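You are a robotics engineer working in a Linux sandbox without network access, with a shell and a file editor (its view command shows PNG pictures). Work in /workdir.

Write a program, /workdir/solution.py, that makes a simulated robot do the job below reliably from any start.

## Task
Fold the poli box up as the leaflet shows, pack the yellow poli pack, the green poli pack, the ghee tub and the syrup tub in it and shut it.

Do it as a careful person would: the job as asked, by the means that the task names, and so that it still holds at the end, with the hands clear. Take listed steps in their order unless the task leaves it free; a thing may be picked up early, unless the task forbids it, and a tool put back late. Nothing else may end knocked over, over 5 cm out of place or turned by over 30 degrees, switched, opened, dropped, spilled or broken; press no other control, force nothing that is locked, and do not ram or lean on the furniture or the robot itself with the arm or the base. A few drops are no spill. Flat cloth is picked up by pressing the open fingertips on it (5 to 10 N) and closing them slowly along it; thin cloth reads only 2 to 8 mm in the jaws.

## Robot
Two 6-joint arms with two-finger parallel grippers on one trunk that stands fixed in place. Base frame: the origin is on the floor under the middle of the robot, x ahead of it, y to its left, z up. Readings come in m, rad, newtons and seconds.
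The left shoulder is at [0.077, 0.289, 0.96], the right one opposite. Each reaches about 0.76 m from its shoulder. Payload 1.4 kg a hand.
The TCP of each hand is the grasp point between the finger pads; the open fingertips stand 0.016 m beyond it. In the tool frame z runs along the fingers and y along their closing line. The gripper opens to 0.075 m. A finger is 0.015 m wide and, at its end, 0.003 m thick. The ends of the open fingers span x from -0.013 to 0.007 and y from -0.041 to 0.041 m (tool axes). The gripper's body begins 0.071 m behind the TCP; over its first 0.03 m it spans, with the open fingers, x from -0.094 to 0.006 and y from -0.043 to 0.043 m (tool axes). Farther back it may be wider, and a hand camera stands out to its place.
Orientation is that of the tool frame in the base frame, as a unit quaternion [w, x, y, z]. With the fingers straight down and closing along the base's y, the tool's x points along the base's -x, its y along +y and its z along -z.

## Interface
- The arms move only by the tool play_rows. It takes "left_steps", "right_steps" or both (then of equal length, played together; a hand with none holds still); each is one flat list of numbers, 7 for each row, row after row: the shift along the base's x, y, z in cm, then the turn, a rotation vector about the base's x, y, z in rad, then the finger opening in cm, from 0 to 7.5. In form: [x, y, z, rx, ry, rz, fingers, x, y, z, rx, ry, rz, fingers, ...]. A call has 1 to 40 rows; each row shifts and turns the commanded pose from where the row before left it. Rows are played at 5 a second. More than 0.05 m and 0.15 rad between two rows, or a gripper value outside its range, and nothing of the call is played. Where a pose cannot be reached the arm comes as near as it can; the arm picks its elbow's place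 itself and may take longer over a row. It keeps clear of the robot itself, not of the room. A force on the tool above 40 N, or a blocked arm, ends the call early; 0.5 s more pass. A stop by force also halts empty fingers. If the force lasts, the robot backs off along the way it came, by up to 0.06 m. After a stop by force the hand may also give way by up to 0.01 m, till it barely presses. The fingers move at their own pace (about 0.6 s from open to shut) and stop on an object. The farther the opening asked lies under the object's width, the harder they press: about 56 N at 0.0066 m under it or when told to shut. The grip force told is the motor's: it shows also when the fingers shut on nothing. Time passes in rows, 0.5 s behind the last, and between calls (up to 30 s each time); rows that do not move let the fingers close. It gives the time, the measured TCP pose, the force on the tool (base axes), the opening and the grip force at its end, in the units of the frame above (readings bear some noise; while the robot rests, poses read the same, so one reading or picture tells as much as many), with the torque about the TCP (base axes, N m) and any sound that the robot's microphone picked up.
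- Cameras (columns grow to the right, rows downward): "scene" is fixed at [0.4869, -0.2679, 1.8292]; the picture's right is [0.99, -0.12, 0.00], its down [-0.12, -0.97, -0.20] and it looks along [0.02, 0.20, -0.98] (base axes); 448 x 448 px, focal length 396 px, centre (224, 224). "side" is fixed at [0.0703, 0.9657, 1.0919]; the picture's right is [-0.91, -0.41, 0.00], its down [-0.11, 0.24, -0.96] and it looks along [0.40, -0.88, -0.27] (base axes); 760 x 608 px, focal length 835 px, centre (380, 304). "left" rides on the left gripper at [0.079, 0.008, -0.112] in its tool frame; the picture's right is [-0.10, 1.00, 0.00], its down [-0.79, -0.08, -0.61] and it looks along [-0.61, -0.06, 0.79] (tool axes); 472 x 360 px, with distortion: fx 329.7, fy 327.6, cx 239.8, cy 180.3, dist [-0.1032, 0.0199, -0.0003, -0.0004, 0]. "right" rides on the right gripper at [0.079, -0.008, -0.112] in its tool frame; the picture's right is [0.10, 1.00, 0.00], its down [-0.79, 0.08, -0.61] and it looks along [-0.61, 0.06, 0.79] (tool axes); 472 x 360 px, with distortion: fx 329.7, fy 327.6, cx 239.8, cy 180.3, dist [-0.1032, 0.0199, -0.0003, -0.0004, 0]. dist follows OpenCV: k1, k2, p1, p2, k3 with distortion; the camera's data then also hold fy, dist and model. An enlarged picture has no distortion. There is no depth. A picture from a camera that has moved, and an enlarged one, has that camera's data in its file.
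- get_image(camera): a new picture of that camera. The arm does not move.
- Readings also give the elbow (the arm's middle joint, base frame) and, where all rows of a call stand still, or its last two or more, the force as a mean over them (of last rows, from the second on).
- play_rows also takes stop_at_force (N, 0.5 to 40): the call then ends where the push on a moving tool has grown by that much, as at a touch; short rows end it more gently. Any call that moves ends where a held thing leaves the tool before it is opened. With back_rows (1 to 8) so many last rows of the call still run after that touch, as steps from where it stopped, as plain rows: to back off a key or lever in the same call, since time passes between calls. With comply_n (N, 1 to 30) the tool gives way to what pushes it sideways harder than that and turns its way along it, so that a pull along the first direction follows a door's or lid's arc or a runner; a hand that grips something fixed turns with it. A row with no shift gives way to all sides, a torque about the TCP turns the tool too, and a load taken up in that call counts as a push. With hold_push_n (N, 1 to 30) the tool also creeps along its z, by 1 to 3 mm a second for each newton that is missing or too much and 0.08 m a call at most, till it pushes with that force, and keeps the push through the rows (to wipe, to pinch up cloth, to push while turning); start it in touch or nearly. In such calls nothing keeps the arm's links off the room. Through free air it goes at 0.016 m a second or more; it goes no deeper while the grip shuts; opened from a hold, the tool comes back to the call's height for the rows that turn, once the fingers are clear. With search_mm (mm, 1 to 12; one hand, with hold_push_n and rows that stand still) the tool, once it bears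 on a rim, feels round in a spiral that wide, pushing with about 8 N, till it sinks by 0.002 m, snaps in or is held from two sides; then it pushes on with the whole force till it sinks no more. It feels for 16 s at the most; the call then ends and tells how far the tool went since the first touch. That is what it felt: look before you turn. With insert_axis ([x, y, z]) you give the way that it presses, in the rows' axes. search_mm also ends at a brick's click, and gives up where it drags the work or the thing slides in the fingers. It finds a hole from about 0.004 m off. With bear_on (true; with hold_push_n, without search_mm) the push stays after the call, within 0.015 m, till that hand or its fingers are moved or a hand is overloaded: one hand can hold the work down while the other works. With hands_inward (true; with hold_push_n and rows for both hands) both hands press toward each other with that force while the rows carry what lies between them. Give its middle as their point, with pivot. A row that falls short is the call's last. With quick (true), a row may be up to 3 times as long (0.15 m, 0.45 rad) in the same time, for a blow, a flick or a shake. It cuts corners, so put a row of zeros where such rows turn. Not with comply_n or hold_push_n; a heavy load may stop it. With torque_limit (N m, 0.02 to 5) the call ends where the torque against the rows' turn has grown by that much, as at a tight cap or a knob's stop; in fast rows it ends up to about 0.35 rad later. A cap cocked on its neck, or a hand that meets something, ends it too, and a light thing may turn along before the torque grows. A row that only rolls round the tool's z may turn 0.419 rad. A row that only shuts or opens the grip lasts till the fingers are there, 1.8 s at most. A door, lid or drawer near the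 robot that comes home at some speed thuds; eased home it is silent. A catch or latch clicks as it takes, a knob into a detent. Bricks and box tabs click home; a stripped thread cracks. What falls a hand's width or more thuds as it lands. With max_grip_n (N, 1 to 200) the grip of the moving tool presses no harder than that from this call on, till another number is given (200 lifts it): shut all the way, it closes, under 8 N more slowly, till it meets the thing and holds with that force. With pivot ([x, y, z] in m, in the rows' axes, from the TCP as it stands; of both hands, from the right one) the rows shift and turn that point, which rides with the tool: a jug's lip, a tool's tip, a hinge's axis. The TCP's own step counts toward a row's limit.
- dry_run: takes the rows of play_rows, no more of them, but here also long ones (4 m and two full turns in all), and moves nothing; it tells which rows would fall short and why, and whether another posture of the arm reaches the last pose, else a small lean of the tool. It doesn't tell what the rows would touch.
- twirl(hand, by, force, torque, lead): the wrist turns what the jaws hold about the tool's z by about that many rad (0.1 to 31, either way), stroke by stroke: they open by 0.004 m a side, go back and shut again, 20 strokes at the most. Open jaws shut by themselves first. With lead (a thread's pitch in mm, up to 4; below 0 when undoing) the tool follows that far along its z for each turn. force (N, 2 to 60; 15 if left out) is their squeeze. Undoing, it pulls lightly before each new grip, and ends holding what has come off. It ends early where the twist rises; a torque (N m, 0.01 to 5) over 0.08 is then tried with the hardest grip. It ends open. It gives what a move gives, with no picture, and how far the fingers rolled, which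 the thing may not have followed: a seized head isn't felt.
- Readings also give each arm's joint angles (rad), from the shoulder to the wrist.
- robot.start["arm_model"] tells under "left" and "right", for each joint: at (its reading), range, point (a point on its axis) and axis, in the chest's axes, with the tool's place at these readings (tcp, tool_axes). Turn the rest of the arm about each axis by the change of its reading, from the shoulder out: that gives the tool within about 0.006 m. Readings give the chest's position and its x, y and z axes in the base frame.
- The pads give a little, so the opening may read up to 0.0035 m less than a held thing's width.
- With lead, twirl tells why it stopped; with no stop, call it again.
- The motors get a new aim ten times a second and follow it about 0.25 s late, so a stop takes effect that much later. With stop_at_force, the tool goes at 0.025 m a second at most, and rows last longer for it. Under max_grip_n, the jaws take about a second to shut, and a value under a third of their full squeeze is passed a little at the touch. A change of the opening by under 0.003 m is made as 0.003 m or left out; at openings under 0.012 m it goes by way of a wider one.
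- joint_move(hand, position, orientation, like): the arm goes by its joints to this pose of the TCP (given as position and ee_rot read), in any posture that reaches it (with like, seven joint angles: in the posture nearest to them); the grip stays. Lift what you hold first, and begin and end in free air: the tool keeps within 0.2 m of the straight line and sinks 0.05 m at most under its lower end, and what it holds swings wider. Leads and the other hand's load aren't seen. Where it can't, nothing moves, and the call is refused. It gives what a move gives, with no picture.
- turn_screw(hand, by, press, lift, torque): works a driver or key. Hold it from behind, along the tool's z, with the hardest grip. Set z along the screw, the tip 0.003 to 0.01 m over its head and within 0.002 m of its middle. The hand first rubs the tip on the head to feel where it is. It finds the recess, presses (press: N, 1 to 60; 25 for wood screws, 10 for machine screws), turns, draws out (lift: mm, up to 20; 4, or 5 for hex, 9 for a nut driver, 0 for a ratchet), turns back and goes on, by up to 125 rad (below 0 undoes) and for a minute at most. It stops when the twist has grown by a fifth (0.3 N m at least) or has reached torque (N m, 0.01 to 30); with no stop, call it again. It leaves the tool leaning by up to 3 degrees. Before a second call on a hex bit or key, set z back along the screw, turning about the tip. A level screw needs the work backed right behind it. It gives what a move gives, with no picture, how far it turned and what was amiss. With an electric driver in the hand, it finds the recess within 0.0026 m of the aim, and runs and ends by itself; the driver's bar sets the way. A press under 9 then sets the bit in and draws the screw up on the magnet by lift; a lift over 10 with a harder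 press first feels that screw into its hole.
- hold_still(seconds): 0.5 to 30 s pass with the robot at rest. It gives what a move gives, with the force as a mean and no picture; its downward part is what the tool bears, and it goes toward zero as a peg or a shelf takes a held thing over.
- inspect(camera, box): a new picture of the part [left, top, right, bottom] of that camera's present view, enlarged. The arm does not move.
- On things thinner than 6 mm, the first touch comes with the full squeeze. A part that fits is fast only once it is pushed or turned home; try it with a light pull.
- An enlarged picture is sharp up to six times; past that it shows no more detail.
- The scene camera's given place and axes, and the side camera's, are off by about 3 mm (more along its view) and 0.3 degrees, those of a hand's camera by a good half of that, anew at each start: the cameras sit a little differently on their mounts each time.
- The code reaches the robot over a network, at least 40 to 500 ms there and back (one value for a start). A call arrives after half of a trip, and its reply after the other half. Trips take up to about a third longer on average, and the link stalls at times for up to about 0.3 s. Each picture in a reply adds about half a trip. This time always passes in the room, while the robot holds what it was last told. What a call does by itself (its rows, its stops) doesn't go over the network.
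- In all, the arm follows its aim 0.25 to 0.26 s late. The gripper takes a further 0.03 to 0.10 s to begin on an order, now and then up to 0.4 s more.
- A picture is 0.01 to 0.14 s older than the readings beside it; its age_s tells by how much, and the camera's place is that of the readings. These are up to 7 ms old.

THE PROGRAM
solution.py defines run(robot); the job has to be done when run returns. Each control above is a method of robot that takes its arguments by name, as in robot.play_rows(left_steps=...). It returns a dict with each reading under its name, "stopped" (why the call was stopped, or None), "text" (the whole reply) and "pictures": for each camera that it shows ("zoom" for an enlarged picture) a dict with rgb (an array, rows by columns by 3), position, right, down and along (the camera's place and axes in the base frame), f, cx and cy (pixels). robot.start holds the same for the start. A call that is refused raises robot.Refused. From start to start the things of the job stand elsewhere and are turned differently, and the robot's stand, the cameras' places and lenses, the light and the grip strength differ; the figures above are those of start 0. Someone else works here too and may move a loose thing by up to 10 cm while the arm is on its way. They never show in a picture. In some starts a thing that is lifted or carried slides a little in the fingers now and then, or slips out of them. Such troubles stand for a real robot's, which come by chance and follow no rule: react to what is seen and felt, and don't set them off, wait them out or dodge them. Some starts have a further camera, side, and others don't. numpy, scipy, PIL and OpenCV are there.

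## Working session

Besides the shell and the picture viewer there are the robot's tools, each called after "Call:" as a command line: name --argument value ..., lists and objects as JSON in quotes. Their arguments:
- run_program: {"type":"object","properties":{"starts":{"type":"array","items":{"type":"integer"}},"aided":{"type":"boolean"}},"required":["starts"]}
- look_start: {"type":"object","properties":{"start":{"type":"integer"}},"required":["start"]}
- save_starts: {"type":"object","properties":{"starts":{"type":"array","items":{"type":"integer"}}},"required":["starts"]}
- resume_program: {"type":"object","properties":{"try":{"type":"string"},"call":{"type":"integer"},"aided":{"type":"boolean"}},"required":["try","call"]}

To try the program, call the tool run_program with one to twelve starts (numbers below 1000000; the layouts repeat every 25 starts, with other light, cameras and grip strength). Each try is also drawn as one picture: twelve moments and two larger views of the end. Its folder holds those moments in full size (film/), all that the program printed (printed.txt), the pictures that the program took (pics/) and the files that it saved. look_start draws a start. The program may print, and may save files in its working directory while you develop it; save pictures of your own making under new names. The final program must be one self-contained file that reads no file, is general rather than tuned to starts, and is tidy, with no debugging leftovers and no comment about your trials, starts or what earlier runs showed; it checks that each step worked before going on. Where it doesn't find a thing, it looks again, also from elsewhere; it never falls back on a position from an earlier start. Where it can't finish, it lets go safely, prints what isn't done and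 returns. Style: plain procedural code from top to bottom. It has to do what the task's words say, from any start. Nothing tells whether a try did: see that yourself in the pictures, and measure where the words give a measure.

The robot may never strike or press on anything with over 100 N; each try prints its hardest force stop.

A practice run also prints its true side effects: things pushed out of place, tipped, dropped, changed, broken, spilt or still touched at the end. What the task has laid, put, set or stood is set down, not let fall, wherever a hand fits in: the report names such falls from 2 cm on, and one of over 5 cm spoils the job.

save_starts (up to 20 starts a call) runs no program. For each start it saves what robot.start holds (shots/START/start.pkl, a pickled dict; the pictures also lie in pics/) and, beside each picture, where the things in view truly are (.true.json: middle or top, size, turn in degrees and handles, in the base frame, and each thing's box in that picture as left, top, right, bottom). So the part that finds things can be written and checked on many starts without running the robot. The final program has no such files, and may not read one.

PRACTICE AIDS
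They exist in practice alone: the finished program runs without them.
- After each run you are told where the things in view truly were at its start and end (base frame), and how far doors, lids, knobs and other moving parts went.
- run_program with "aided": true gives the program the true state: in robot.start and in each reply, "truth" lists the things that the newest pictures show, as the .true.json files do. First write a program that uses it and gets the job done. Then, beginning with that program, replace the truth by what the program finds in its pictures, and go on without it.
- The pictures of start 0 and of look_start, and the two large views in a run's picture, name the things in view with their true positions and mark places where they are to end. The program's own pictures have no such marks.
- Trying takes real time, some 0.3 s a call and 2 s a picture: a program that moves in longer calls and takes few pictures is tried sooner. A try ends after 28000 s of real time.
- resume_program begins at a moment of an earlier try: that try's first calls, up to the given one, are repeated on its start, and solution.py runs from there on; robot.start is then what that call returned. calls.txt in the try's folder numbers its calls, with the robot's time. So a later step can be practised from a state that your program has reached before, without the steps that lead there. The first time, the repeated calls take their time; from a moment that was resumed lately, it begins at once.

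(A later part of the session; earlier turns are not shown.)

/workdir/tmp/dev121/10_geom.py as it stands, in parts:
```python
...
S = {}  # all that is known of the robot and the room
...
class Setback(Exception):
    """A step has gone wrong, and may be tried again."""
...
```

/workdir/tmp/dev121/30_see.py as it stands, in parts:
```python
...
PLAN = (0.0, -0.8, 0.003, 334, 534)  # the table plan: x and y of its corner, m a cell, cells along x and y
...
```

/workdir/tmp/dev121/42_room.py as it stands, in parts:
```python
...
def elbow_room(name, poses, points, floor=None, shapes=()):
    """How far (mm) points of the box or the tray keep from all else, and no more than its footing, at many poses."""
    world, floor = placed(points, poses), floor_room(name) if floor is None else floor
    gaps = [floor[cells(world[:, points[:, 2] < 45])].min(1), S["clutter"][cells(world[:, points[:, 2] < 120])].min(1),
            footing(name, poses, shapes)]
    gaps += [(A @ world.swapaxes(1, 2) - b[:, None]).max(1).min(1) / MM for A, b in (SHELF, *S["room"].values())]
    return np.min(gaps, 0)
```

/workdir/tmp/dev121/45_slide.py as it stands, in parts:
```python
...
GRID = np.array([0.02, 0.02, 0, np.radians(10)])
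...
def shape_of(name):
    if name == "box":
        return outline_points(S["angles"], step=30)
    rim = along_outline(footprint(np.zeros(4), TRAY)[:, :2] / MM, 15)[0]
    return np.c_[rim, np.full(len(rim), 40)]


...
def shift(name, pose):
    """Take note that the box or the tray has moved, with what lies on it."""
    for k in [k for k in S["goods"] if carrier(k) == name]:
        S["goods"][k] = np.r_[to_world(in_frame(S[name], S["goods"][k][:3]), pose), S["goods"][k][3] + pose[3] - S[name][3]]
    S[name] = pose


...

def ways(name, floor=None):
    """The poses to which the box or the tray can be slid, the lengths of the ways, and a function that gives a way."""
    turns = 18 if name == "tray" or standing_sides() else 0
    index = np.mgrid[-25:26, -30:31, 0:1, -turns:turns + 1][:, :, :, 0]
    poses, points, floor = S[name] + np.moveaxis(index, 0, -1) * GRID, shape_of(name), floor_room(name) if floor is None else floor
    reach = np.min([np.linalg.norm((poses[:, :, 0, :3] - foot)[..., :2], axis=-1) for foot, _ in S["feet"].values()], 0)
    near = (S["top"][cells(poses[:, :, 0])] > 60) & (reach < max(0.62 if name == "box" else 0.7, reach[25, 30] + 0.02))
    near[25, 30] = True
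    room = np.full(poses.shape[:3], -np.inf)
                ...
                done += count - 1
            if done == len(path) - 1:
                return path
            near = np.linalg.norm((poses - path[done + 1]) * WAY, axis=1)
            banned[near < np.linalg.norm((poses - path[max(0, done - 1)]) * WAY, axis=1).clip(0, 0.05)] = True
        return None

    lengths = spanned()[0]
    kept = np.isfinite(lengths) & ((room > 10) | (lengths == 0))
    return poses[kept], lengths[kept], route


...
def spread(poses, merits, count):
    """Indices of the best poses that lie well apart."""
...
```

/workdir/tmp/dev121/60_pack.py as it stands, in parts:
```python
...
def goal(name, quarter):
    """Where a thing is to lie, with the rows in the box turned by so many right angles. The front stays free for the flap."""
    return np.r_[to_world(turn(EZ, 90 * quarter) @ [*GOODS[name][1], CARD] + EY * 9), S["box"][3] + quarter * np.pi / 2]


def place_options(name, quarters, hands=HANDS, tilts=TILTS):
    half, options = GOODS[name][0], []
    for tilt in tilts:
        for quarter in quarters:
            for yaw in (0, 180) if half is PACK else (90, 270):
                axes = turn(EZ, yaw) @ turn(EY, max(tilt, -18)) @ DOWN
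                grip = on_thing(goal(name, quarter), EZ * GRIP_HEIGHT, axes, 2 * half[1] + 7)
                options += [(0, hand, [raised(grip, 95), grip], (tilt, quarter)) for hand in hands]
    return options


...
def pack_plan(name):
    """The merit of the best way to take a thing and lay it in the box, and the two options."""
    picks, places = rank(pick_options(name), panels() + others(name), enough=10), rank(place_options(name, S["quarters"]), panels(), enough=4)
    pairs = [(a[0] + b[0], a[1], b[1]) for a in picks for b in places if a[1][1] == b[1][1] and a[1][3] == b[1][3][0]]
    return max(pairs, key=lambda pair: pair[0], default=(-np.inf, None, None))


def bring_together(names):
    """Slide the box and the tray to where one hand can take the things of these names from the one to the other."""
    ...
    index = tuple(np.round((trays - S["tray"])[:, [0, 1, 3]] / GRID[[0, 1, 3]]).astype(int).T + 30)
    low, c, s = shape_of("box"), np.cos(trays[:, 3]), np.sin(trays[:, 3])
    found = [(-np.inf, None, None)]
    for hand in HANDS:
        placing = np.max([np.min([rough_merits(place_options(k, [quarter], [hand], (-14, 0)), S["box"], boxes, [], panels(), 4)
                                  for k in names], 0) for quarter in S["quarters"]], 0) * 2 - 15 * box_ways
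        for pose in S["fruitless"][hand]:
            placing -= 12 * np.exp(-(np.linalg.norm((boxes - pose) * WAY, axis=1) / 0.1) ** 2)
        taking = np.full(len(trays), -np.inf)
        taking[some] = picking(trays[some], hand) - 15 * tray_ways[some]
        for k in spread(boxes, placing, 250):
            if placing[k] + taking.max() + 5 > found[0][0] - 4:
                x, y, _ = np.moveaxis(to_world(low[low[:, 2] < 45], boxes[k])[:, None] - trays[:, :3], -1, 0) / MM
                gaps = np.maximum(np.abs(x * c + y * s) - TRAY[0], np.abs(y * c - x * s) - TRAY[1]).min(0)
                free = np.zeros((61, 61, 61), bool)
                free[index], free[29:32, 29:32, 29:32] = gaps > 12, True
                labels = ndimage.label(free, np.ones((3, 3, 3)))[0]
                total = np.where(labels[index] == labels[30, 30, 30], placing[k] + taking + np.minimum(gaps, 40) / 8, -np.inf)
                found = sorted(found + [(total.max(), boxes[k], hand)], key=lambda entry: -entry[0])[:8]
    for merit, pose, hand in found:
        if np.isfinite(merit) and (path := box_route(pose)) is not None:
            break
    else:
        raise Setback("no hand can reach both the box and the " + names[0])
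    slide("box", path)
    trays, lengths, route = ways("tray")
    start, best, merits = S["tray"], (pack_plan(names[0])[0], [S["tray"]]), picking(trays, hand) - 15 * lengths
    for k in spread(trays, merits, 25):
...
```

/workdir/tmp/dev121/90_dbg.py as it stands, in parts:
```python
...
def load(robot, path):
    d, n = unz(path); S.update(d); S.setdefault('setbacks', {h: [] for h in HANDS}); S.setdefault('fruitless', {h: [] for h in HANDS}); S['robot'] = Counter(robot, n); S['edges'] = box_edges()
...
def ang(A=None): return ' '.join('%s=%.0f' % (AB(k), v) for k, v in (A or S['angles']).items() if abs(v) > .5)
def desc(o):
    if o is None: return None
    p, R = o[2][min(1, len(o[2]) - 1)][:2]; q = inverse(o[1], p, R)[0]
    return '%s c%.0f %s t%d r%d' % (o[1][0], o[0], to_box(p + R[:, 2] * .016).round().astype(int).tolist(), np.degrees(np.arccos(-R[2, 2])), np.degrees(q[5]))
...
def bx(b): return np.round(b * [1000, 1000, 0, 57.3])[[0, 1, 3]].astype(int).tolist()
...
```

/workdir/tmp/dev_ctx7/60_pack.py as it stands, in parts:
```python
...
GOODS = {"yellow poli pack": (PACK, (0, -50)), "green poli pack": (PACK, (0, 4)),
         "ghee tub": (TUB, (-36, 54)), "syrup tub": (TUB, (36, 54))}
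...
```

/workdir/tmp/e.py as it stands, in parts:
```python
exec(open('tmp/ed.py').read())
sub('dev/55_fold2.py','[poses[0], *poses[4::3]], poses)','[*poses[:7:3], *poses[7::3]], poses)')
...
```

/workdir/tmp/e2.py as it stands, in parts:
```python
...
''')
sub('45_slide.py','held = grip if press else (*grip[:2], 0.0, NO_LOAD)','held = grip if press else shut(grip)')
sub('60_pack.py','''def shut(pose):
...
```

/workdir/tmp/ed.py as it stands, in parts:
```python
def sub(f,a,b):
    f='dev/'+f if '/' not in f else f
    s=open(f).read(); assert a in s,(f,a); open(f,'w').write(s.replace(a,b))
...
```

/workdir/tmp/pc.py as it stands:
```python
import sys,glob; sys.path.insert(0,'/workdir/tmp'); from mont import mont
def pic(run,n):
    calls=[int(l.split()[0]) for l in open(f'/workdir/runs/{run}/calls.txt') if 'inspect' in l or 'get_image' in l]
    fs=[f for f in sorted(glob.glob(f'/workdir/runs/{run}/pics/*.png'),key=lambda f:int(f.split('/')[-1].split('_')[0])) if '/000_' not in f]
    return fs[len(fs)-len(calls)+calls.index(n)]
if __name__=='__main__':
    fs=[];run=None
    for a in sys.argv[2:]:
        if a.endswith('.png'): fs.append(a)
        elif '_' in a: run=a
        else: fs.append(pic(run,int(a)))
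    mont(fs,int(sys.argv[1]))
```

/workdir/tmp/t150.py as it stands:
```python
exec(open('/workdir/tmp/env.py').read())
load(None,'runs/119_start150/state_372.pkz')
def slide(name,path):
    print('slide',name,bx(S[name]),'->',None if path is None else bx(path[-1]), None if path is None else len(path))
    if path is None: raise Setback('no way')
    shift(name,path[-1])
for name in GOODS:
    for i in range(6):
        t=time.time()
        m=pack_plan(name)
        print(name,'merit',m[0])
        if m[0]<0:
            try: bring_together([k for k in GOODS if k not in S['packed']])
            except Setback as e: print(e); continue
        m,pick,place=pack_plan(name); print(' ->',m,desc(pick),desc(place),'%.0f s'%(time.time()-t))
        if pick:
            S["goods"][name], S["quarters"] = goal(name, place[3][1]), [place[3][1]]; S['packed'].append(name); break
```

```bash
cd /workdir; ls runs/121_start1002/*.pkz | grep state | tr '\n' ' '; tmp/L runs/121_start1002/log.txt | grep 'slide\|==' ; cat > tmp/t1002.py <<'EOF'
exec(open('/workdir/tmp/env.py').read())
load(None,sys.argv[1])
import inspect
src=open('dev/60_pack.py').read()
src=src.replace("        taking = np.full(len(trays), -np.inf)\n","        print(hand,'placing',np.isfinite(placing).sum(),placing.max())\n        taking = np.full(len(trays), -np.inf)\n")
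src=src.replace("        for k in spread(boxes, placing, 250):","        print(' taking',np.isfinite(taking).sum(),taking.max(),len(trays),len(boxes))\n        for k in spread(boxes, placing, 250):")
src=src.replace("    for merit, pose, hand in found:","    print([(round(m,1) if np.isfinite(m) else m,bx(p) if p is not None else p,h) for m,p,h in found])\n    for merit, pose, hand in found:")
exec(src)
def slide(name,path):
    print('slide',name,bx(S[name]),'->',None if path is None else bx(path[-1]), None if path is None else len(path))
    if path is None: raise Setback('no way')
    shift(name,path[-1])
print(bx(S['box']),bx(S['tray']),ang())
for name in GOODS:
    for i in range(2):
        t=time.time()
        m=pack_plan(name)
        print(name,'merit',m[0])
        if m[0]<0:
            try: bring_together([k for k in GOODS if k not in S['packed']])
            except Setback as e: print(e); sys.exit()
        m,pick,place=pack_plan(name); print(' ->',m,desc(pick),desc(place),'%.0f s'%(time.time()-t))
        if pick:
            S["goods"][name], S["quarters"] = goal(name, place[3][1]), [place[3][1]]; S['packed'].append(name); break
EOF
OMP_NUM_THREADS=1 python3 tmp/t1002.py runs/121_start1002/state_375.pkz
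```

```text
runs/121_start1002/state_115.pkz runs/121_start1002/state_138.pkz runs/121_start1002/state_153.pkz runs/121_start1002/state_178.pkz runs/121_start1002/state_203.pkz runs/121_start1002/state_228.pkz runs/121_start1002/state_239.pkz runs/121_start1002/state_252.pkz runs/121_start1002/state_269.pkz runs/121_start1002/state_280.pkz runs/121_start1002/state_301.pkz runs/121_start1002/state_326.pkz runs/121_start1002/state_351.pkz runs/121_start1002/state_375.pkz runs/121_start1002/state_53.pkz runs/121_start1002/state_61.pkz runs/121_start1002/state_97.pkz == look round
== fold up the sides
 slide tray [497, -44, 56] -> [637, -264, 46]
 slide box [310, 236, 46] -> [390, 16, 46]
 slide box [342, 70, 37] -> [382, 70, 37]
 slide box [380, 70, 37] -> [420, 70, 37]
== fold in the ears
 slide box [412, 75, 40] -> [412, 75, 50]
 slide box [415, 76, 49] -> [375, 36, 9]
 slide box [378, 37, 9] -> [458, 57, 29]
== lock the front wall
 slide box [444, 59, 28] -> [424, 39, 28]
== fold the lid
 slide box [429, 44, 28] -> [469, 44, 28]
 slide box [468, 40, 27] -> [508, 0, 127]
 slide box [507, 5, 127] -> [507, 5, 47]
 slide box [501, 4, 45] -> [461, 24, 15]
== pack the goods
 slide box [459, 16, 14] -> [319, 156, 4]
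 slide tray [634, -250, 48] -> [494, -50, 58]
[458, 16, 14] [633, -251, 48] LS=90 RS=88 LFE=90 RFE=90 LBE=90 RBE=82 FW=90 WT=90 IW=90 BW=30 L=10 LLW=93 RLW=93 LF=62
yellow poli pack merit -inf
left placing 935 8.0
 taking 1883 13.34791507073493 6635 1256
right placing 270 3.590411729485619
 taking 1437 13.857906456285694 6635 1256
[(-inf, None, None), (np.float64(-inf), [458, 16, 14], 'left'), (np.float64(-inf), [478, 36, 4], 'left'), (np.float64(-inf), [458, 56, 14], 'left'), (np.float64(-inf), [418, -4, 14], 'left'), (np.float64(-inf), [458, 16, 34], 'left'), (np.float64(-inf), [418, 56, 14], 'left'), (np.float64(-inf), [438, -24, 24], 'left')]
no hand can reach both the box and the yellow poli pack
```

```bash
cd /workdir; cat dev/65_shut.py
```

```text
# ---------------------------------------------------------------- shutting

def shut_stroke(flip, lean, side):
    """The open fingers straddle the lid's end: the rear one draws the lid down, the front one tucks the flap in."""
    rest = S["angles"]["back wall"] + S["angles"]["lid"]

    def pose(total, length, pitch, down, tuck=0.0, opening=75, off=0.0):
        point, normal = on_lid(0, length, lid_state(total))
        axes = turn(EX, pitch) @ turn(EY, side) @ facing(EY, flip)
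        tip = point - normal * (off + 1.5)
        held, front = tool(tip, axes, opening, (0, flip * (opening + 3) / 2, TIP), normal * down), tip - opening * flip * axes[:, 1]
        return (*held[:3], held[3] + exerting(held, front, tuck * unit(on_lid(0, 0, lid_state(total))[0] - front))[3])

    draw, low = [], np.clip(rest, 161, 166)
    for total in np.linspace(rest, max(rest, low - 4), 8):
        pitch = np.interp(total, (60, 157), (lean, -3))
        overhang = np.radians(max(0.0, pitch + 90 - total))
        draw.append(pose(total, np.interp(total, (110, 157), (183 - 30 * np.cos(overhang), 150)), pitch, 0.5, off=30 * np.sin(overhang)))
    spare = on_panel("lid flap", (0, 367.5, 0))[1] - to_box(draw[0][0] + draw[0][1][:, 2] * TIP * MM)[1] + 37.5
    # the lid's angle, the rear tip's place on it, the tool's pitch to it, the pushes on lid and flap, the opening
    steps = [(low - 2, 146, 16, 1, 0, 75), (low, 134, 12, 1, 0, 75), (low, 136, 15, 1, 1, 64), (low, 131, 19, 1, 3, 64),
             (low, 125, 21, 1.5, 6, 64), (low, 119, 21, 2, 8, 64), (low, 113, 20, 2.5, 10, 64), (166, 113, 20, 2.5, 10, 64),
             (172, 113, 20, 2.5, 9, 64), (172, 116, 19, 2, 3, 75), (172, 122, 16, 2, 0, 75), (173, 124, 5, 3, 0, 75),
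             (176, 124, 0, 7, 0, 75), (180, 124, -4, 9, 0, 75)]
    tuck = [pose(total, length, pitch + total - 180, *more) for total, length, pitch, *more in steps]
    return [displaced(draw[0], box_axes()[:, 1] * spare / 2 * MM)] + draw, tuck


def backing_options():
    options = []
    for x in (-12, 0, 12):
        for lean in (0, 8, 16):
            for side in (-25, 0, 25):
                for roll in (-30, 0, 30, 150, 180, 210):
                    axes = turn(EX, -lean) @ turn(EY, side) @ turn(EZ, roll) @ DOWN
                    pose = tool((x, 103, 38), axes, 0, force=-EY * 10)
                    options += [(max(0, lean - 8) + abs(side) / 8 + abs(x) / 6 + (roll % 180 > 0), hand, [pose], (0, 1, 3)) for hand in HANDS]
    return options


def shut_job():
    works = []
    for flip in (-1, 1):
        for lean in (-12, 0, 15):
            for side in (-20, -10, 0, 10, 20):
                draw, tuck = strokes = shut_stroke(flip, lean, side)
                keys = [draw[0], draw[3], draw[5], tuck[1], tuck[6], tuck[8], tuck[-1]]
                works += [(max(lean, 0) / 3 + abs(side) / 2, hand, keys, strokes) for hand in HANDS]
    rest = S["angles"]["back wall"] + S["angles"]["lid"]
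    return works, [], backing_options, [], *[lid_state(a) for a in np.linspace(rest, 180, 5)]


def righting(hand, pose):
    """The added load that would bring a hand to the height over the lid and to the pitch of a pose."""
    (p, R), J = true_pose(hand), jacobian(hand, joints(hand))
    ways = np.array([[*box_axes() @ turn(EX, -15) @ EZ, 0, 0, 0], [0, 0, 0, *box_axes()[:, 0]]])
    give = J.T / STIFFNESS @ J + np.diag([4e-4] * 3 + [0.01] * 3)
    return ways.T @ np.linalg.solve(ways @ give @ ways.T, ways @ np.r_[pose[0] - p, rotvec(pose[1] @ R.T)])


def tuck_flap(hand, tuck, backing, last_try):
    """Go through the tuck step by step, and each time make up for what the hand is off. Tells whether the lid has gone down."""
    more = NO_LOAD
    for k, pose in enumerate(tuck):
        path = line(S["aim"][hand], (*pose[:3], pose[3] + more), 5, 3)
        held = line(S["aim"][other(hand)], loaded(backing, -pose[3][:3] * [1, 1, 0]), rows=len(path))
        play({hand: path, other(hand): held}, max_grip_n=200)
        ahead = (true_pose(hand)[0] - pose[0] - true_pose(other(hand))[0] + backing[0]) @ box_axes()[:, 1]
        if k < 8 and not last_try and not -0.016 < ahead < 0.03:
            return False
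        more = more + 0.7 * righting(hand, pose) if k < 8 else more * 0.6
        more /= max(1, np.linalg.norm(more[:3]) / 8, np.linalg.norm(more[3:]) / 1.2)
    return (true_pose(hand)[0] - tuck[-1][0])[2] < 0.01


def shut_lid(hand, strokes, hold):
    draw, tuck = strokes
    backing, rest = (*hold[2][0][:3], NO_LOAD), dict(S["angles"])
    behind = displaced(backing, box_axes()[:, 1] * 0.02)
    travel(hand, draw[0], 200, "box")
    move(hand, *draw[1:], step=10)
    S["angles"].update(lid_state(160))
    travel(other(hand), behind, 110)
    S["angles"] = rest
    move(other(hand), backing, step=5)
    for tries in range(4):
        if tuck_flap(hand, tuck, backing, tries == 3):
            break
        move(other(hand), backing)
        shift = box_axes()[:, 1] * ((true_pose(other(hand))[0] - backing[0]) @ box_axes()[:, 1])
        backing, *tuck = (displaced(pose, shift) for pose in (backing, *tuck))
    move(hand, (*tuck[-1][:3], NO_LOAD), raised(tuck[-1], 110), step=6)
    move(other(hand), backing, behind, step=5)


def flush_job():
    """One fingertip presses the lid down till the other one comes to rest on the front wall."""
    works = []
    for flip in (-1, 1):
        for lean in (-35, -18, 0, 18, 35):
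            axes = turn(EY, lean) @ facing(EY, flip)
            poses = [tool((0, -78, z + abs(lean) / 12), axes, 28, force=-EZ * force) for z, force in ((100, 0), (52, 2), (51, 14))]
            works += [(abs(lean) / 3, hand, poses, poses) for hand in HANDS]
    return works, []


def shut_box():
    for _ in range(6):
        ajar = 180 - S["angles"]["back wall"] - S["angles"]["lid"]
        if ajar < 3:
            return
        attempt(*((flush_job, press_down) if ajar < 8 else (shut_job, shut_lid)), {"back wall": 88.0, "lid": 93.0, "lid flap": 87.0}, 44)
    raise Trouble("the lid does not stay shut")


def tray_home():
    """Put the tray back where it stood; if the box is in the way, slide that off first."""
    def off(poses):
        return np.linalg.norm((poses - S["home"]) * WAY, axis=-1)

    for _ in range(4):
        if off(S["tray"]) < 0.018:
            return
        try:
            trays, _, route = ways("tray")
            if off(trays).min() > 0.025:
                boxes, lengths, route = ways("box")
                lane = distances(fill([footprint(S["tray"] + (S["home"] - S["tray"]) * s, TRAY) for s in np.linspace(0, 1, 9)]))
                room = np.minimum(lane[cells(placed(shape_of("box"), boxes))].min(1), 25)
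                slide("box", best_route(boxes, room - 30 * lengths, route))
            else:
                slide("tray", route(S["home"]))
        except Setback as reason:
            recover(reason)
            look_at("box")
    if off(S["tray"]) > 0.04:
        raise Trouble("the tray is not back in its place")
```

```bash
cd /workdir; cat > tmp/t.py <<'EOF'
exec(open('/workdir/tmp/env.py').read())
load(None,'runs/121_start1002/state_375.pkz')
trays, tw, _ = ways("tray", np.full(PLAN[3:], 900.0))
index = np.round((trays - S["tray"])[:, [0, 1, 3]] / GRID[[0, 1, 3]]).astype(int)
o=np.argsort(tw)[:12]; print(index[o].tolist(), tw[o].round(2).tolist())
print(elbow_room('tray',S['tray'][None],shape_of('tray'),np.full(PLAN[3:], 900.0)))
EOF
OMP_NUM_THREADS=1 python3 tmp/t.py; grep -n "def elbow_room" -B22 -A28 dev/42_room.py
```

```text
[[0, 0, 0], [-3, 3, -1], [-4, 4, -1], [-5, 5, -1], [-5, 4, 0], [-4, 5, -2], [-6, 6, -1], [-5, 6, -2], [-6, 6, 0], [-4, 5, -3], [-6, 7, -1], [-7, 7, -1]] [0.0, 0.38, 0.43, 0.48, 0.5, 0.5, 0.53, 0.54, 0.55, 0.56, 0.56, 0.58]
[4.2]
200-
201-def floor_room(name):
202-    """How far each cell of the plan is from what lies on the table, other than this thing and its load."""
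203-    outlines = [footprint(pose, GOODS[k][0]) for k, pose in S["goods"].items() if carrier(k) == "table"]
204-    if name != "tray":
205-        outlines.append(footprint(S["tray"], TRAY))
206-    else:
207-        lows = [to_world(points[points[:, 2] < 45]) for points in (outline_points(S["angles"], [panel], 5) for panel in PANELS)]
208-        outlines += [cv2.convexHull(low[:, :2].astype(np.float32))[:, 0] for low in lows if len(low)]
209-    return distances(fill(outlines))
210-
211-
212-def footing(name, poses, shapes=()):
213-    """How well the table bears the box or the tray at many poses: 10 is safe. A tipped box bears on the wall that is down."""
214-    def inside(*points):
215-        return S["top"][cells(placed([(*point, 0) for point in points], poses))].min(1)
216-
217-    x, y = (80, 85) if name == "box" else (105, 75)
218-    margins = [inside((x, y), (x, -y), (-x, y), (-x, -y)) + 6, (inside((0, 80 * (name == "box"))) - 20) / 3]
219-    return np.min(margins + [inside((0, 185 * np.sign(shape["base"]))) / 2 for shape in shapes if "base" in shape], 0)
220-
221-
222:def elbow_room(name, poses, points, floor=None, shapes=()):
223-    """How far (mm) points of the box or the tray keep from all else, and no more than its footing, at many poses."""
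224-    world, floor = placed(points, poses), floor_room(name) if floor is None else floor
225-    gaps = [floor[cells(world[:, points[:, 2] < 45])].min(1), S["clutter"][cells(world[:, points[:, 2] < 120])].min(1),
226-            footing(name, poses, shapes)]
227-    gaps += [(A @ world.swapaxes(1, 2) - b[:, None]).max(1).min(1) / MM for A, b in (SHELF, *S["room"].values())]
228-    return np.min(gaps, 0)
```

```bash
cd /workdir; sed -n '/== shut/,$p' runs/121_start1009/log.txt | head -30 | cut -c1-200; sed -n '463,508p' runs/121_start1009/calls.txt | cut -c1-120 | head -8; ls runs/121_start1009/pics | sed -n '1,400p' | tail -40 | tr '\n' ' '
```

```text
== shut the box
shut_lid BW=88 L=93 LF=87
  slide tray [447, 71, 124] -> [747, -209, 134]
    see tray #452 q1.00  d[13, 12, 0]
  slide box [335, 344, 22] -> [415, 124, 152]
    see box #463 q0.81  d[1, -1, 0] LLW=93
  ready [416, 123, 152] merit 48 l c10 [0, 112, 198] t22 r17 r c3 [0, 103, 38] t26 r57 cpu 7
    see box #506 q0.67  d[-4, 22, 5] BW=43 L=37 LF=39
    see box #507 q0.72  d[9, 21, 0] BW=29 L=46 LF=44
@507 done t=1664 real=1263
shut_lid BW=88 L=93 LF=87
  slide box [420, 166, 158] -> [380, 146, 168]
    see box #517 q0.81  d[8, 15, -1] BW=25 LF=48
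  ready [389, 161, 167] merit 48 l c10 [0, 82, 191] t21 r24 r c11 [0, 103, 38] t29 r43 cpu 4
   >> 531 tuck_flap/shut_lid/attempt/_ ['stopped in row 3 (left hand): the held thing left the tool; the commanded pose is now the measured one']
   >> 538 tuck_flap/shut_lid/attempt/_ ['stopped in row 3 (left hand): the held thing left the tool; the commanded pose is now the measured one']
   >> 544 tuck_flap/shut_lid/attempt/_ ['stopped in row 3 (left hand): the held thing left the tool; the commanded pose is now the measured one']
   >> 555 tuck_flap/shut_lid/attempt/_ ['stopped in row 3 (left hand): the force on the tool passed its limit at 41 N (the readings are from after the stop); the commanded pose is now the mea']
setback: stopped in row 3 (left hand): the force on the tool passed its limit at 41 N (the readings are from after the stop); the commanded pose is now the measured one
    see tray #564 q1.00  d[0, 0, 0]
    see box #565 q0.51 NO d[0, 0, 0] BW=25 L=47 LF=48
    see box #566 WIDE q0.81  d[17, 115, 8] BW=63 L=11 RLW=107 LF=90
    see box #567 q0.83  d[0, -1, 0] BW=63 L=11 RLW=108 LF=94
@567 done t=1798 real=1398
shut_lid BW=88 L=93 LF=87
  slide box [406, 275, 175] -> [326, 295, 165]
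    see box #577 q0.82  d[10, -2, 1] 
  ready [335, 294, 166] merit 40 l c0 [0, 50, 206] t8 r3 r c11 [-12, 103, 38] t16 r100 cpu 4
   >> 581 move/_/g/shut_lid ['stopped in row 31 (left hand): the force on the tool passed its limit at 40 N (the readings are from after the stop); the commanded pose is now the me']
setback: stopped in row 31 (left hand): the force on the tool passed its limit at 40 N (the readings are from after the stop); the commanded pose is now the measured one
463 1574.8 s inspect
464 1583.3 s play_rows
465 1583.4 s inspect
466 1585.0 s play_rows
467 1593.6 s play_rows
468 1600.7 s play_rows
469 1602.4 s play_rows
470 1603.6 s play_rows
706_zoom.json 706_zoom.png 708_zoom.json 708_zoom.png 710_zoom.json 710_zoom.png 718_zoom.json 718_zoom.png 720_zoom.json 720_zoom.png 765_zoom.json 765_zoom.png 766_zoom.json 766_zoom.png 767_zoom.json 767_zoom.png 769_zoom.json 769_zoom.png 777_zoom.json 777_zoom.png 780_zoom.json 780_zoom.png 827_zoom.json 827_zoom.png 828_zoom.json 828_zoom.png 829_zoom.json 829_zoom.png 832_zoom.json 832_zoom.png 840_zoom.json 840_zoom.png 842_zoom.json 842_zoom.png 850_zoom.json 850_zoom.png 852_zoom.json 852_zoom.png 860_zoom.json 860_zoom.png 
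```

```bash
cd /workdir; cat > tmp/e1.py <<'EOF'
exec(open('tmp/ed.py').read())
sub('45_slide.py','def ways(name, floor=None):','def ways(name, floor=None, spare=10):')
sub('45_slide.py','((room > 10) | (lengths == 0))','((room > spare) | (lengths == 0))')
sub('60_pack.py','ways("tray", np.full(PLAN[3:], 900.0))','ways("tray", np.full(PLAN[3:], 900.0), -np.inf)')
sub('60_pack.py','total = np.where(labels[index] == labels[30, 30, 30], placing[k] + taking + np.minimum(gaps, 40) / 8, -np.inf)',
 'total = placing[k] + taking + np.minimum(gaps, 40) / 8 - 40 * (labels[index] != labels[30, 30, 30])')
EOF
python3 tmp/e1.py; OMP_NUM_THREADS=1 python3 tmp/t1002.py runs/121_start1002/state_375.pkz;  OMP_NUM_THREADS=1 python3 tmp/t150.py; sed -n '463,507p' runs/121_start1009/calls.txt | awk '{printf "%s:%s:%s ", $1,$2,substr($4,1,2)}'; ls tmp/x*.py; for r in runs/121_start10{00,01,03,04,05,06,07,08,10,11}; do sed -n '/== shut/,$p' $r/log.txt | grep -v slide | grep -A1 ready | cut -c1-110 | tr '\n' ' '; echo; done
```

```text
[458, 16, 14] [633, -251, 48] LS=90 RS=88 LFE=90 RFE=90 LBE=90 RBE=82 FW=90 WT=90 IW=90 BW=30 L=10 LLW=93 RLW=93 LF=62
yellow poli pack merit -inf
left placing 935 8.0
 taking 2412 13.428382909586125 9521 1256
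right placing 270 3.590411729485619
 taking 2192 15.219473379619776 9521 1256
[(np.float64(20.0), [398, 16, 24], 'right'), (np.float64(19.5), [378, 76, -16], 'right'), (np.float64(18.8), [358, 36, -26], 'right'), (np.float64(18.6), [338, 16, -36], 'right'), (np.float64(18.5), [358, 56, -46], 'right'), (np.float64(18.0), [338, 36, -56], 'right'), (np.float64(17.8), [338, 76, -56], 'right'), (np.float64(17.6), [398, 36, -16], 'right')]
slide box [458, 16, 14] -> [398, 16, 24] 4
slide tray [633, -251, 48] -> [553, -211, -42] 11
 -> 7.75 r c6 [83, -348, 14] t25 r-45 r c0 [0, -41, 13] t18 r13 16 s
green poli pack merit 10.5
 -> 10.5 r c4 [52, -275, 14] t14 r-37 r c0 [0, 13, 13] t14 r19 0 s
ghee tub merit 14.0
 -> 14.0 r c0 [57, -180, 14] t0 r-82 r c0 [-36, 63, 13] t0 r112 0 s
syrup tub merit 14.0
 -> 14.0 r c0 [-26, -216, 14] t0 r52 r c0 [36, 63, 13] t0 r109 0 s
yellow poli pack merit -inf
slide box [440, 69, 18] -> [420, 9, 28] 4
slide tray [679, -282, 104] -> [599, -202, 94] 6
 -> 7.75 r c6 [91, -192, 14] t25 r14 r c0 [0, -41, 13] t18 r8 14 s
green poli pack merit 7.75
 -> 7.75 r c6 [60, -266, 14] t25 r6 r c0 [0, 13, 13] t18 r14 0 s
ghee tub merit 14.0
 -> 14.0 r c0 [-16, -328, 14] t0 r-87 r c0 [-36, 63, 13] t0 r106 0 s
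syrup tub merit 2.6768509610509192
 -> 2.6768509610509192 r c6 [67, -364, 14] t25 r-1 r c0 [36, 63, 13] t18 r-71 0 s
463:1574.8:in 464:1583.3:pl 465:1583.4:in 466:1585.0:pl 467:1593.6:pl 468:1600.7:pl 469:1602.4:pl 470:1603.6:pl 471:1604.9:pl 472:1606.1:pl 473:1607.4:pl 474:1608.6:pl 475:1610.1:pl 476:1612.1:pl 477:1613.4:pl 478:1614.8:pl 479:1616.2:pl 480:1617.4:pl 481:1618.8:pl 482:1620.7:pl 483:1622.0:pl 484:1623.2:pl 485:1624.5:pl 486:1625.7:pl 487:1627.1:pl 488:1629.0:pl 489:1630.3:pl 490:1631.6:pl 491:1632.8:pl 492:1634.1:pl 493:1635.3:pl 494:1636.7:pl 495:1637.9:pl 496:1639.4:pl 497:1641.0:pl 498:1642.2:pl 499:1643.6:pl 500:1644.8:pl 501:1646.1:pl 502:1649.3:pl 503:1651.4:pl 504:1656.9:pl 505:1664.2:pl 506:1664.3:in 507:1672.9:in tmp/x1.py
tmp/x2.py
tmp/x3.py
tmp/x4.py
tmp/x5.py
tmp/x6.py
tmp/x7.py
tmp/x8.py
tmp/x9.py
  ready [314, 236, 176] merit 46 l c0 [0, 127, 190] t0 r30 r c12 [0, 103, 38] t29 r74 cpu 10     see box #544 q0.95  d[0, 3, 0] BW=88 L=95 LF=87 
  ready [448, 63, 143] merit 42 l c10 [0, 128, 196] t22 r10 r c12 [0, 103, 38] t29 r86 cpu 5     see box #504 q0.95  d[1, 2, 0] BW=87 L=96 LF=86 
  ready [382, 168, 159] merit 50 l c5 [0, 135, 194] t14 r24 r c12 [0, 103, 38] t29 r83 cpu 8     see box #548 q0.95  d[1, 3, 0] BW=87 L=96 LF=87 
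  ready [374, 296, -160] merit 56 l c0 [0, 129, 190] t0 r35 r c12 [0, 103, 38] t29 r64 cpu 6     see box #546 q0.94  d[0, 1, 0] BW=87 L=96 LF=87 
  ready [517, -49, 43] merit 34 r c10 [0, 137, 186] t20 r1 l c4 [0, 103, 38] t26 r91 cpu 10     see box #520 q0.97  d[3, -5, -1] BW=87 L=96 LF=87 
  ready [340, 118, 171] merit 46 l c5 [0, 148, 178] t12 r35 r c12 [0, 103, 38] t29 r65 cpu 9     see box #486 q0.95  d[1, 4, 0] BW=87 L=98 LF=86 
  ready [399, -54, 25] merit 47 r c10 [0, 140, 181] t15 r23 l c12 [0, 103, 38] t29 r73 cpu 5     see box #452 q0.94  d[1, -1, 0] BW=87 L=95 LF=87 
  ready [358, 215, -186] merit 50 l c0 [0, 130, 190] t0 r26 r c14 [12, 103, 38] t29 r72 cpu 7     see box #459 q0.94  d[-1, 3, 0] BW=87 L=95 LF=87 
  ready [478, -52, 45] merit 44 r c10 [0, 127, 195] t22 r0 l c12 [0, 103, 38] t29 r94 cpu 4     see box #480 q0.94  d[2, -4, -1] BW=87 L=96 LF=87 
  ready [338, 223, -175] merit 52 l c0 [0, 126, 191] t0 r36 r c9 [0, 103, 38] t15 r72 cpu 9     see box #497 q0.94  d[0, 5, 0] BW=87 L=96 LF=87 
```

```bash
cd /workdir; grep -l "shut\|tuck" tmp/x*.py; cat tmp/x7.py | head -40; tmp/L runs/121_start1009/log.txt | grep -v 'hardest press' | sed -n '/== fold the lid/,/== pack/p' | cut -c1-170; ls runs/121_start1009/state_* | tr '\n' ' '; python3 tmp/pc.py 3 runs/121_start1009 398 463 465 506 507 517
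```

```text
tmp/x2.py
tmp/x3.py
tmp/x4.py
tmp/x5.py
def raw(tag):
    r = S['reply']; out = tag
    for h in HANDS:
        q = joints(h); c = inverse(h, *S['sent'][h], AS_READ)[0]
        out += ' | %s q %s Fr %s M %s dq %s %s' % (h[0], np.degrees(q).round(1), (np.array(r[h + '_wrist_force']) @ box_axes()).round(), np.round(r[h + '_moment'], 1), np.degrees(c - q).round(1), lag(h))
    b = [balls(h, joints(h) + joint_errors(h, joints(h)), gap(h)) for h in HANDS]
    d = np.sqrt(squares(*b)) - RADII[:, None] - RADII; k = np.unravel_index(d.argmin(), d.shape)
    b = [balls(h, inverse(h, *S['sent'][h], AS_READ)[0], gap(h), AS_READ) for h in HANDS]
    e = np.sqrt(squares(*b)) - RADII[:, None] - RADII; m = np.unravel_index(e.argmin(), e.shape)
    print(out, '| gap %.0f %d,%d sent %.0f %d,%d' % (d.min() * 1000, *k, e.min() * 1000, *m))
@wrap('work')
def _(f, hand, poses, hold, step=5.0):
    if len(poses) < 10: return f(hand, poses, hold, step)
    for k, pose in enumerate(poses):
        path = line(S["aim"][hand], pose, step if k < 9 else 2.0)
        held = [loaded(hold[2][0], -hold[3][1] * q[3][:3] * [1, 1, 0] - EZ * hold[3][0]) for q in path]
        if k < 9:
            play({hand: path, hold[1]: held}); raw('%d' % (k + 1))
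        else:
            for j, (a, b) in enumerate(zip(path, held)):
                try: play({hand: [a], hold[1]: [b]})
                except Setback:
                    raw('STOP'); S['robot'].inspect(camera='scene', box=[70, 50, 250, 230]); print(S['reply']['text']); S['robot'].get_image(camera='scene'); peek('stop', *HANDS); return
                raw('%d.%d' % (k + 1, j))
            S['robot'].inspect(camera='scene', box=[70, 50, 250, 230])
    S['robot'].get_image(camera='scene'); peek('end', *HANDS)
    raise Trouble('end')
def run(robot):
    sys.stdout = open('log.txt', 'w', buffering=1)
    load(robot, PATH); name = 'left side'
    try:
        (_, hand, _, stroke), hold = ready(lambda: side_job(name), 42)
        take_hold(hold); travel(hand, stroke[0], 60); work(hand, stroke[1:16], hold)
    except Exception: traceback.print_exc(file=sys.stdout)
== fold the lid
pinch_and_turn BW=22
 slide box [456, 76, 173] -> [456, 156, 173]
 see box #267 q0.97 d[1, -1, 0] 
 ready [457, 155, 172] merit 69 l c0 [92, -10, 23] t35 r-86 None cpu 5
 see box #278 q0.96 d[-2, 0, 0] BW=22 L=-4
push_lid BW=40 L=16
 ready [455, 155, 172] merit 47 r c4 [50, 321, 120] t19 r62 l c2 [0, -50, 6] t21 r-6
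 work lag [0 0 0] +0d F [ 2 1 -1]
 see box #289 q0.95 d[-2, 1, 0] BW=37 L=11
roll_and_hold LLW=93 LF=-7
 slide box [453, 156, 173] -> [433, 96, 153]
 see box #299 q0.96 d[0, -1, 0] 
 ready [433, 95, 153] merit 68 r c2 [-119, 234, 142] t42 r30 l c0 [50, -20, 5] t0 r0
 see box #314 q0.98 d[0, 0, 0] LLW=93 LF=-6
roll_and_hold RLW=93 LF=-7
 slide box [433, 95, 153] -> [473, 35, 43]
 see box #324 q0.92 d[3, -2, 0] 
 ready [476, 32, 43] merit 67 l c2 [119, 238, 138] t43 r22 r c1 [-50, -20, 5] t0 r-41
 see box #339 q0.92 d[0, -1, 0] RLW=93 LF=-9
pinch_and_turn LF=64
 slide box [475, 31, 43] -> [435, 71, 23]
 see box #349 q0.88 d[2, 0, 0] 
 ready [438, 71, 23] merit 64 l c2 [0, 277, 170] t54 r-8 r c3 [0, -20, 6] t21 r41 cpu 5
 see box #363 q0.78 d[-7, -5, -1] LF=98
@363 stage fold the lid t=1274 real=935
== pack the goods
runs/121_start1009/state_144.pkz runs/121_start1009/state_159.pkz runs/121_start1009/state_174.pkz runs/121_start1009/state_199.pkz runs/121_start1009/state_224.pkz runs/121_start1009/state_235.pkz runs/121_start1009/state_250.pkz runs/121_start1009/state_257.pkz runs/121_start1009/state_278.pkz runs/121_start1009/state_289.pkz runs/121_start1009/state_314.pkz runs/121_start1009/state_339.pkz runs/121_start1009/state_363.pkz runs/121_start1009/state_441.pkz runs/121_start1009/state_507.pkz runs/121_start1009/state_52.pkz runs/121_start1009/state_567.pkz runs/121_start1009/state_587.pkz runs/121_start1009/state_60.pkz runs/121_start1009/state_645.pkz runs/121_start1009/state_703.pkz runs/121_start1009/state_73.pkz runs/121_start1009/state_764.pkz runs/121_start1009/state_91.pkz Traceback (most recent call last):
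  File "/workdir/tmp/pc.py", line 11, in <module>
    else: fs.append(pic(run,int(a)))
                    ~~~^^^^^^^^^^^^
  File "/workdir/tmp/pc.py", line 3, in pic
    calls=[int(l.split()[0]) for l in open(f'/workdir/runs/{run}/calls.txt') if 'inspect' in l or 'get_image' in l]
                                      ~~~~^^^^^^^^^^^^^^^^^^^^^^^^^^^^^^^^^^
FileNotFoundError: [Errno 2] No such file or directory: '/workdir/runs/runs/121_start1009/calls.txt'
```

```bash
cd /workdir; python3 tmp/pc.py 3 121_start1009 349 363 398 463 506 507
```

```text
(no output)
```

View /workdir/tmp/a.png

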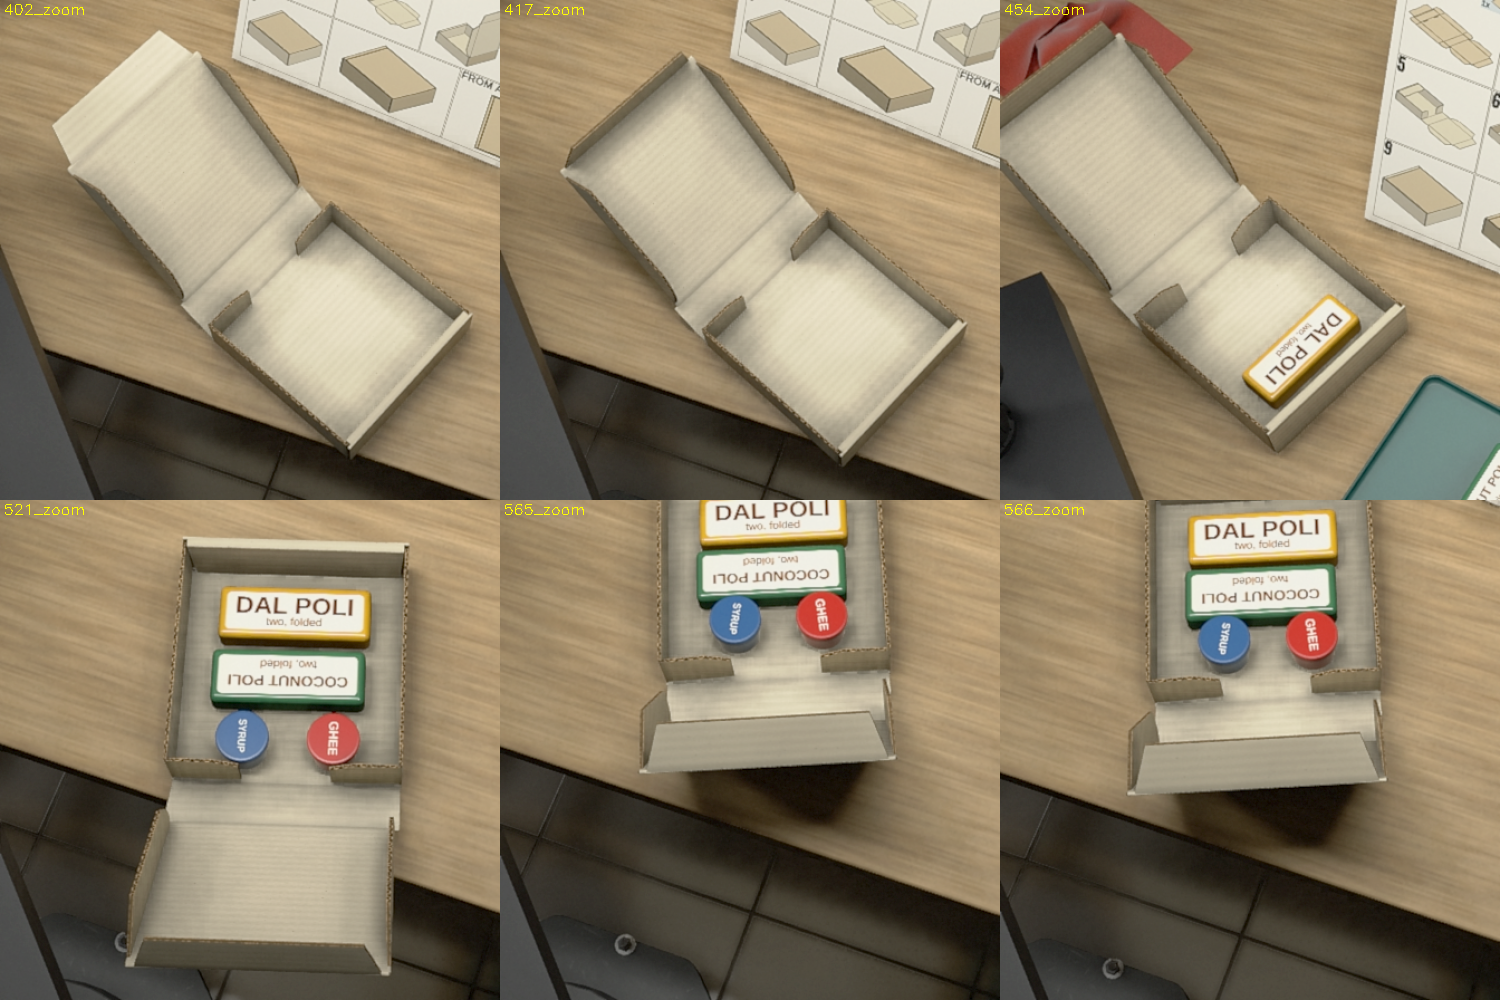

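```bash
cd /workdir; cat tmp/x5.py | head -40; ls runs/121_start1009/pics | head -5; cat tmp/pc.py; grep -n "def on_lid" -B12 -A8 dev/57_lid.py; grep -n "def attempt" -B3 -A26 dev/50_fold.py
```

```text
def capture(tag, hand):
    cams = [corrected(scene_picture(surroundings("box", 0.02))), corrected(hand_picture(hand)), corrected(hand_picture(other(hand)))]
    peek(tag, hand); side((0,-60,60),0.3)
    open(f'cap_{tag}.pkz', 'wb').write(zlib.compress(pickle.dumps((slim(), cams)), 1))
@wrap('tuck_flap')
def _(f, hand, tuck, backing, last):
    DBG['on'] = 1
    r = f(hand, tuck, backing, last); DBG['on'] = 0
    print('tuck', r); peek('pressed', hand)
    move(hand, (*tuck[-1][:3], NO_LOAD), tuck[0], step=6); capture('C', hand)
    return r
@wrap('play')
def _(f, paths, *a, **k):
    f(paths, *a, **k)
    if DBG.get('on'): peek('', *paths)
def run(robot):
    sys.stdout = open('log.txt', 'w', buffering=1)
    load(robot, PATH)
    try:
        attempt(lambda: flap_job(END)[:2], pinch_and_turn, {"lid flap": springs_back_to(END - 7)})
        attempt(shut_job, shut_lid, {"back wall": 88.0, "lid": 93.0, "lid flap": 87.0}, 44)
        for _ in range(2): robot.hold_still(seconds=30)
        look_at('box', {"back wall": 88.0, "lid": 93.0, "lid flap": 87.0})
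    except Exception: traceback.print_exc(file=sys.stdout)
000_left.json
000_left.png
000_right.json
000_right.png
000_scene.json
import sys,glob; sys.path.insert(0,'/workdir/tmp'); from mont import mont
def pic(run,n):
    calls=[int(l.split()[0]) for l in open(f'/workdir/runs/{run}/calls.txt') if 'inspect' in l or 'get_image' in l]
    fs=[f for f in sorted(glob.glob(f'/workdir/runs/{run}/pics/*.png'),key=lambda f:int(f.split('/')[-1].split('_')[0])) if '/000_' not in f]
    return fs[len(fs)-len(calls)+calls.index(n)]
if __name__=='__main__':
    fs=[];run=None
    for a in sys.argv[2:]:
        if a.endswith('.png'): fs.append(a)
        elif '_' in a: run=a
        else: fs.append(pic(run,int(a)))
    mont(fs,int(sys.argv[1]))
1-
2-
3-def lid_state(total):
4-    """How the back wall and the lid share a push that brings the lid to this angle from the table."""
5-    wall, lid = S["angles"]["back wall"], S["angles"]["lid"]
6-    first = min(1.0, (total - wall - lid) / (90 - wall + 11 + 0.6 * lid))
7-    return {"back wall": wall + (90 - wall) * first, "lid": total - wall - (90 - wall) * first}
8-
9-
10:def on_lid(x, length, state):
11-    """A point on the outside of the lid, so far from its crease, and the way in which it is pushed shut."""
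12-    R, t = panel_frames({**S["angles"], **state})["lid"]
13-    return R @ [x, 144.6 + length, 0] + t, R[:, 2]
14-
15-
16-def lid_stroke(x, axes, totals):
17-    """The shut fingers take the lid by its end and push it over."""
18-    def pose(total, share, off=0.0):
95-    pinch_and_turn(hand, strokes, hold, 5.0)
96-
97-
98:def attempt(job, action, expected, good=50):
99-    """Do a job once, get the hands clear, and see how near the panels have come to the angles that are expected."""
100-    chosen = []
101-    try:
102-        (_, hand, _, strokes), hold = chosen = ready(job, good)
103-        action(hand, strokes, hold)
104-        park(hand)
105-        park(other(hand))
106-    except Setback as reason:
107-        blame(*chosen)
108-        recover(reason)
109-    look_at("box", expected)
110-
111-
112-def handiest(names, least, job):
113-    """One after the other, the panel that is easiest to work on of those that do not yet rest at the least angle.
114-
115-    With each near miss, a little less will do.
116-    """
117-    failures, misses = dict.fromkeys(names, 0), dict.fromkeys(names, 0)
118-    for _ in range(4 * len(names) + 6):
119-        left = [name for name in names if S["angles"][name] < least - 2 * min(4, misses[name])]
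120-        if not left:
121-            return
122-        name = max(left, key=lambda name: (-failures[name], plan(*job(name))[0])) if left[1:] else left[0]
123-        before = S["angles"][name]
124-        yield name
```

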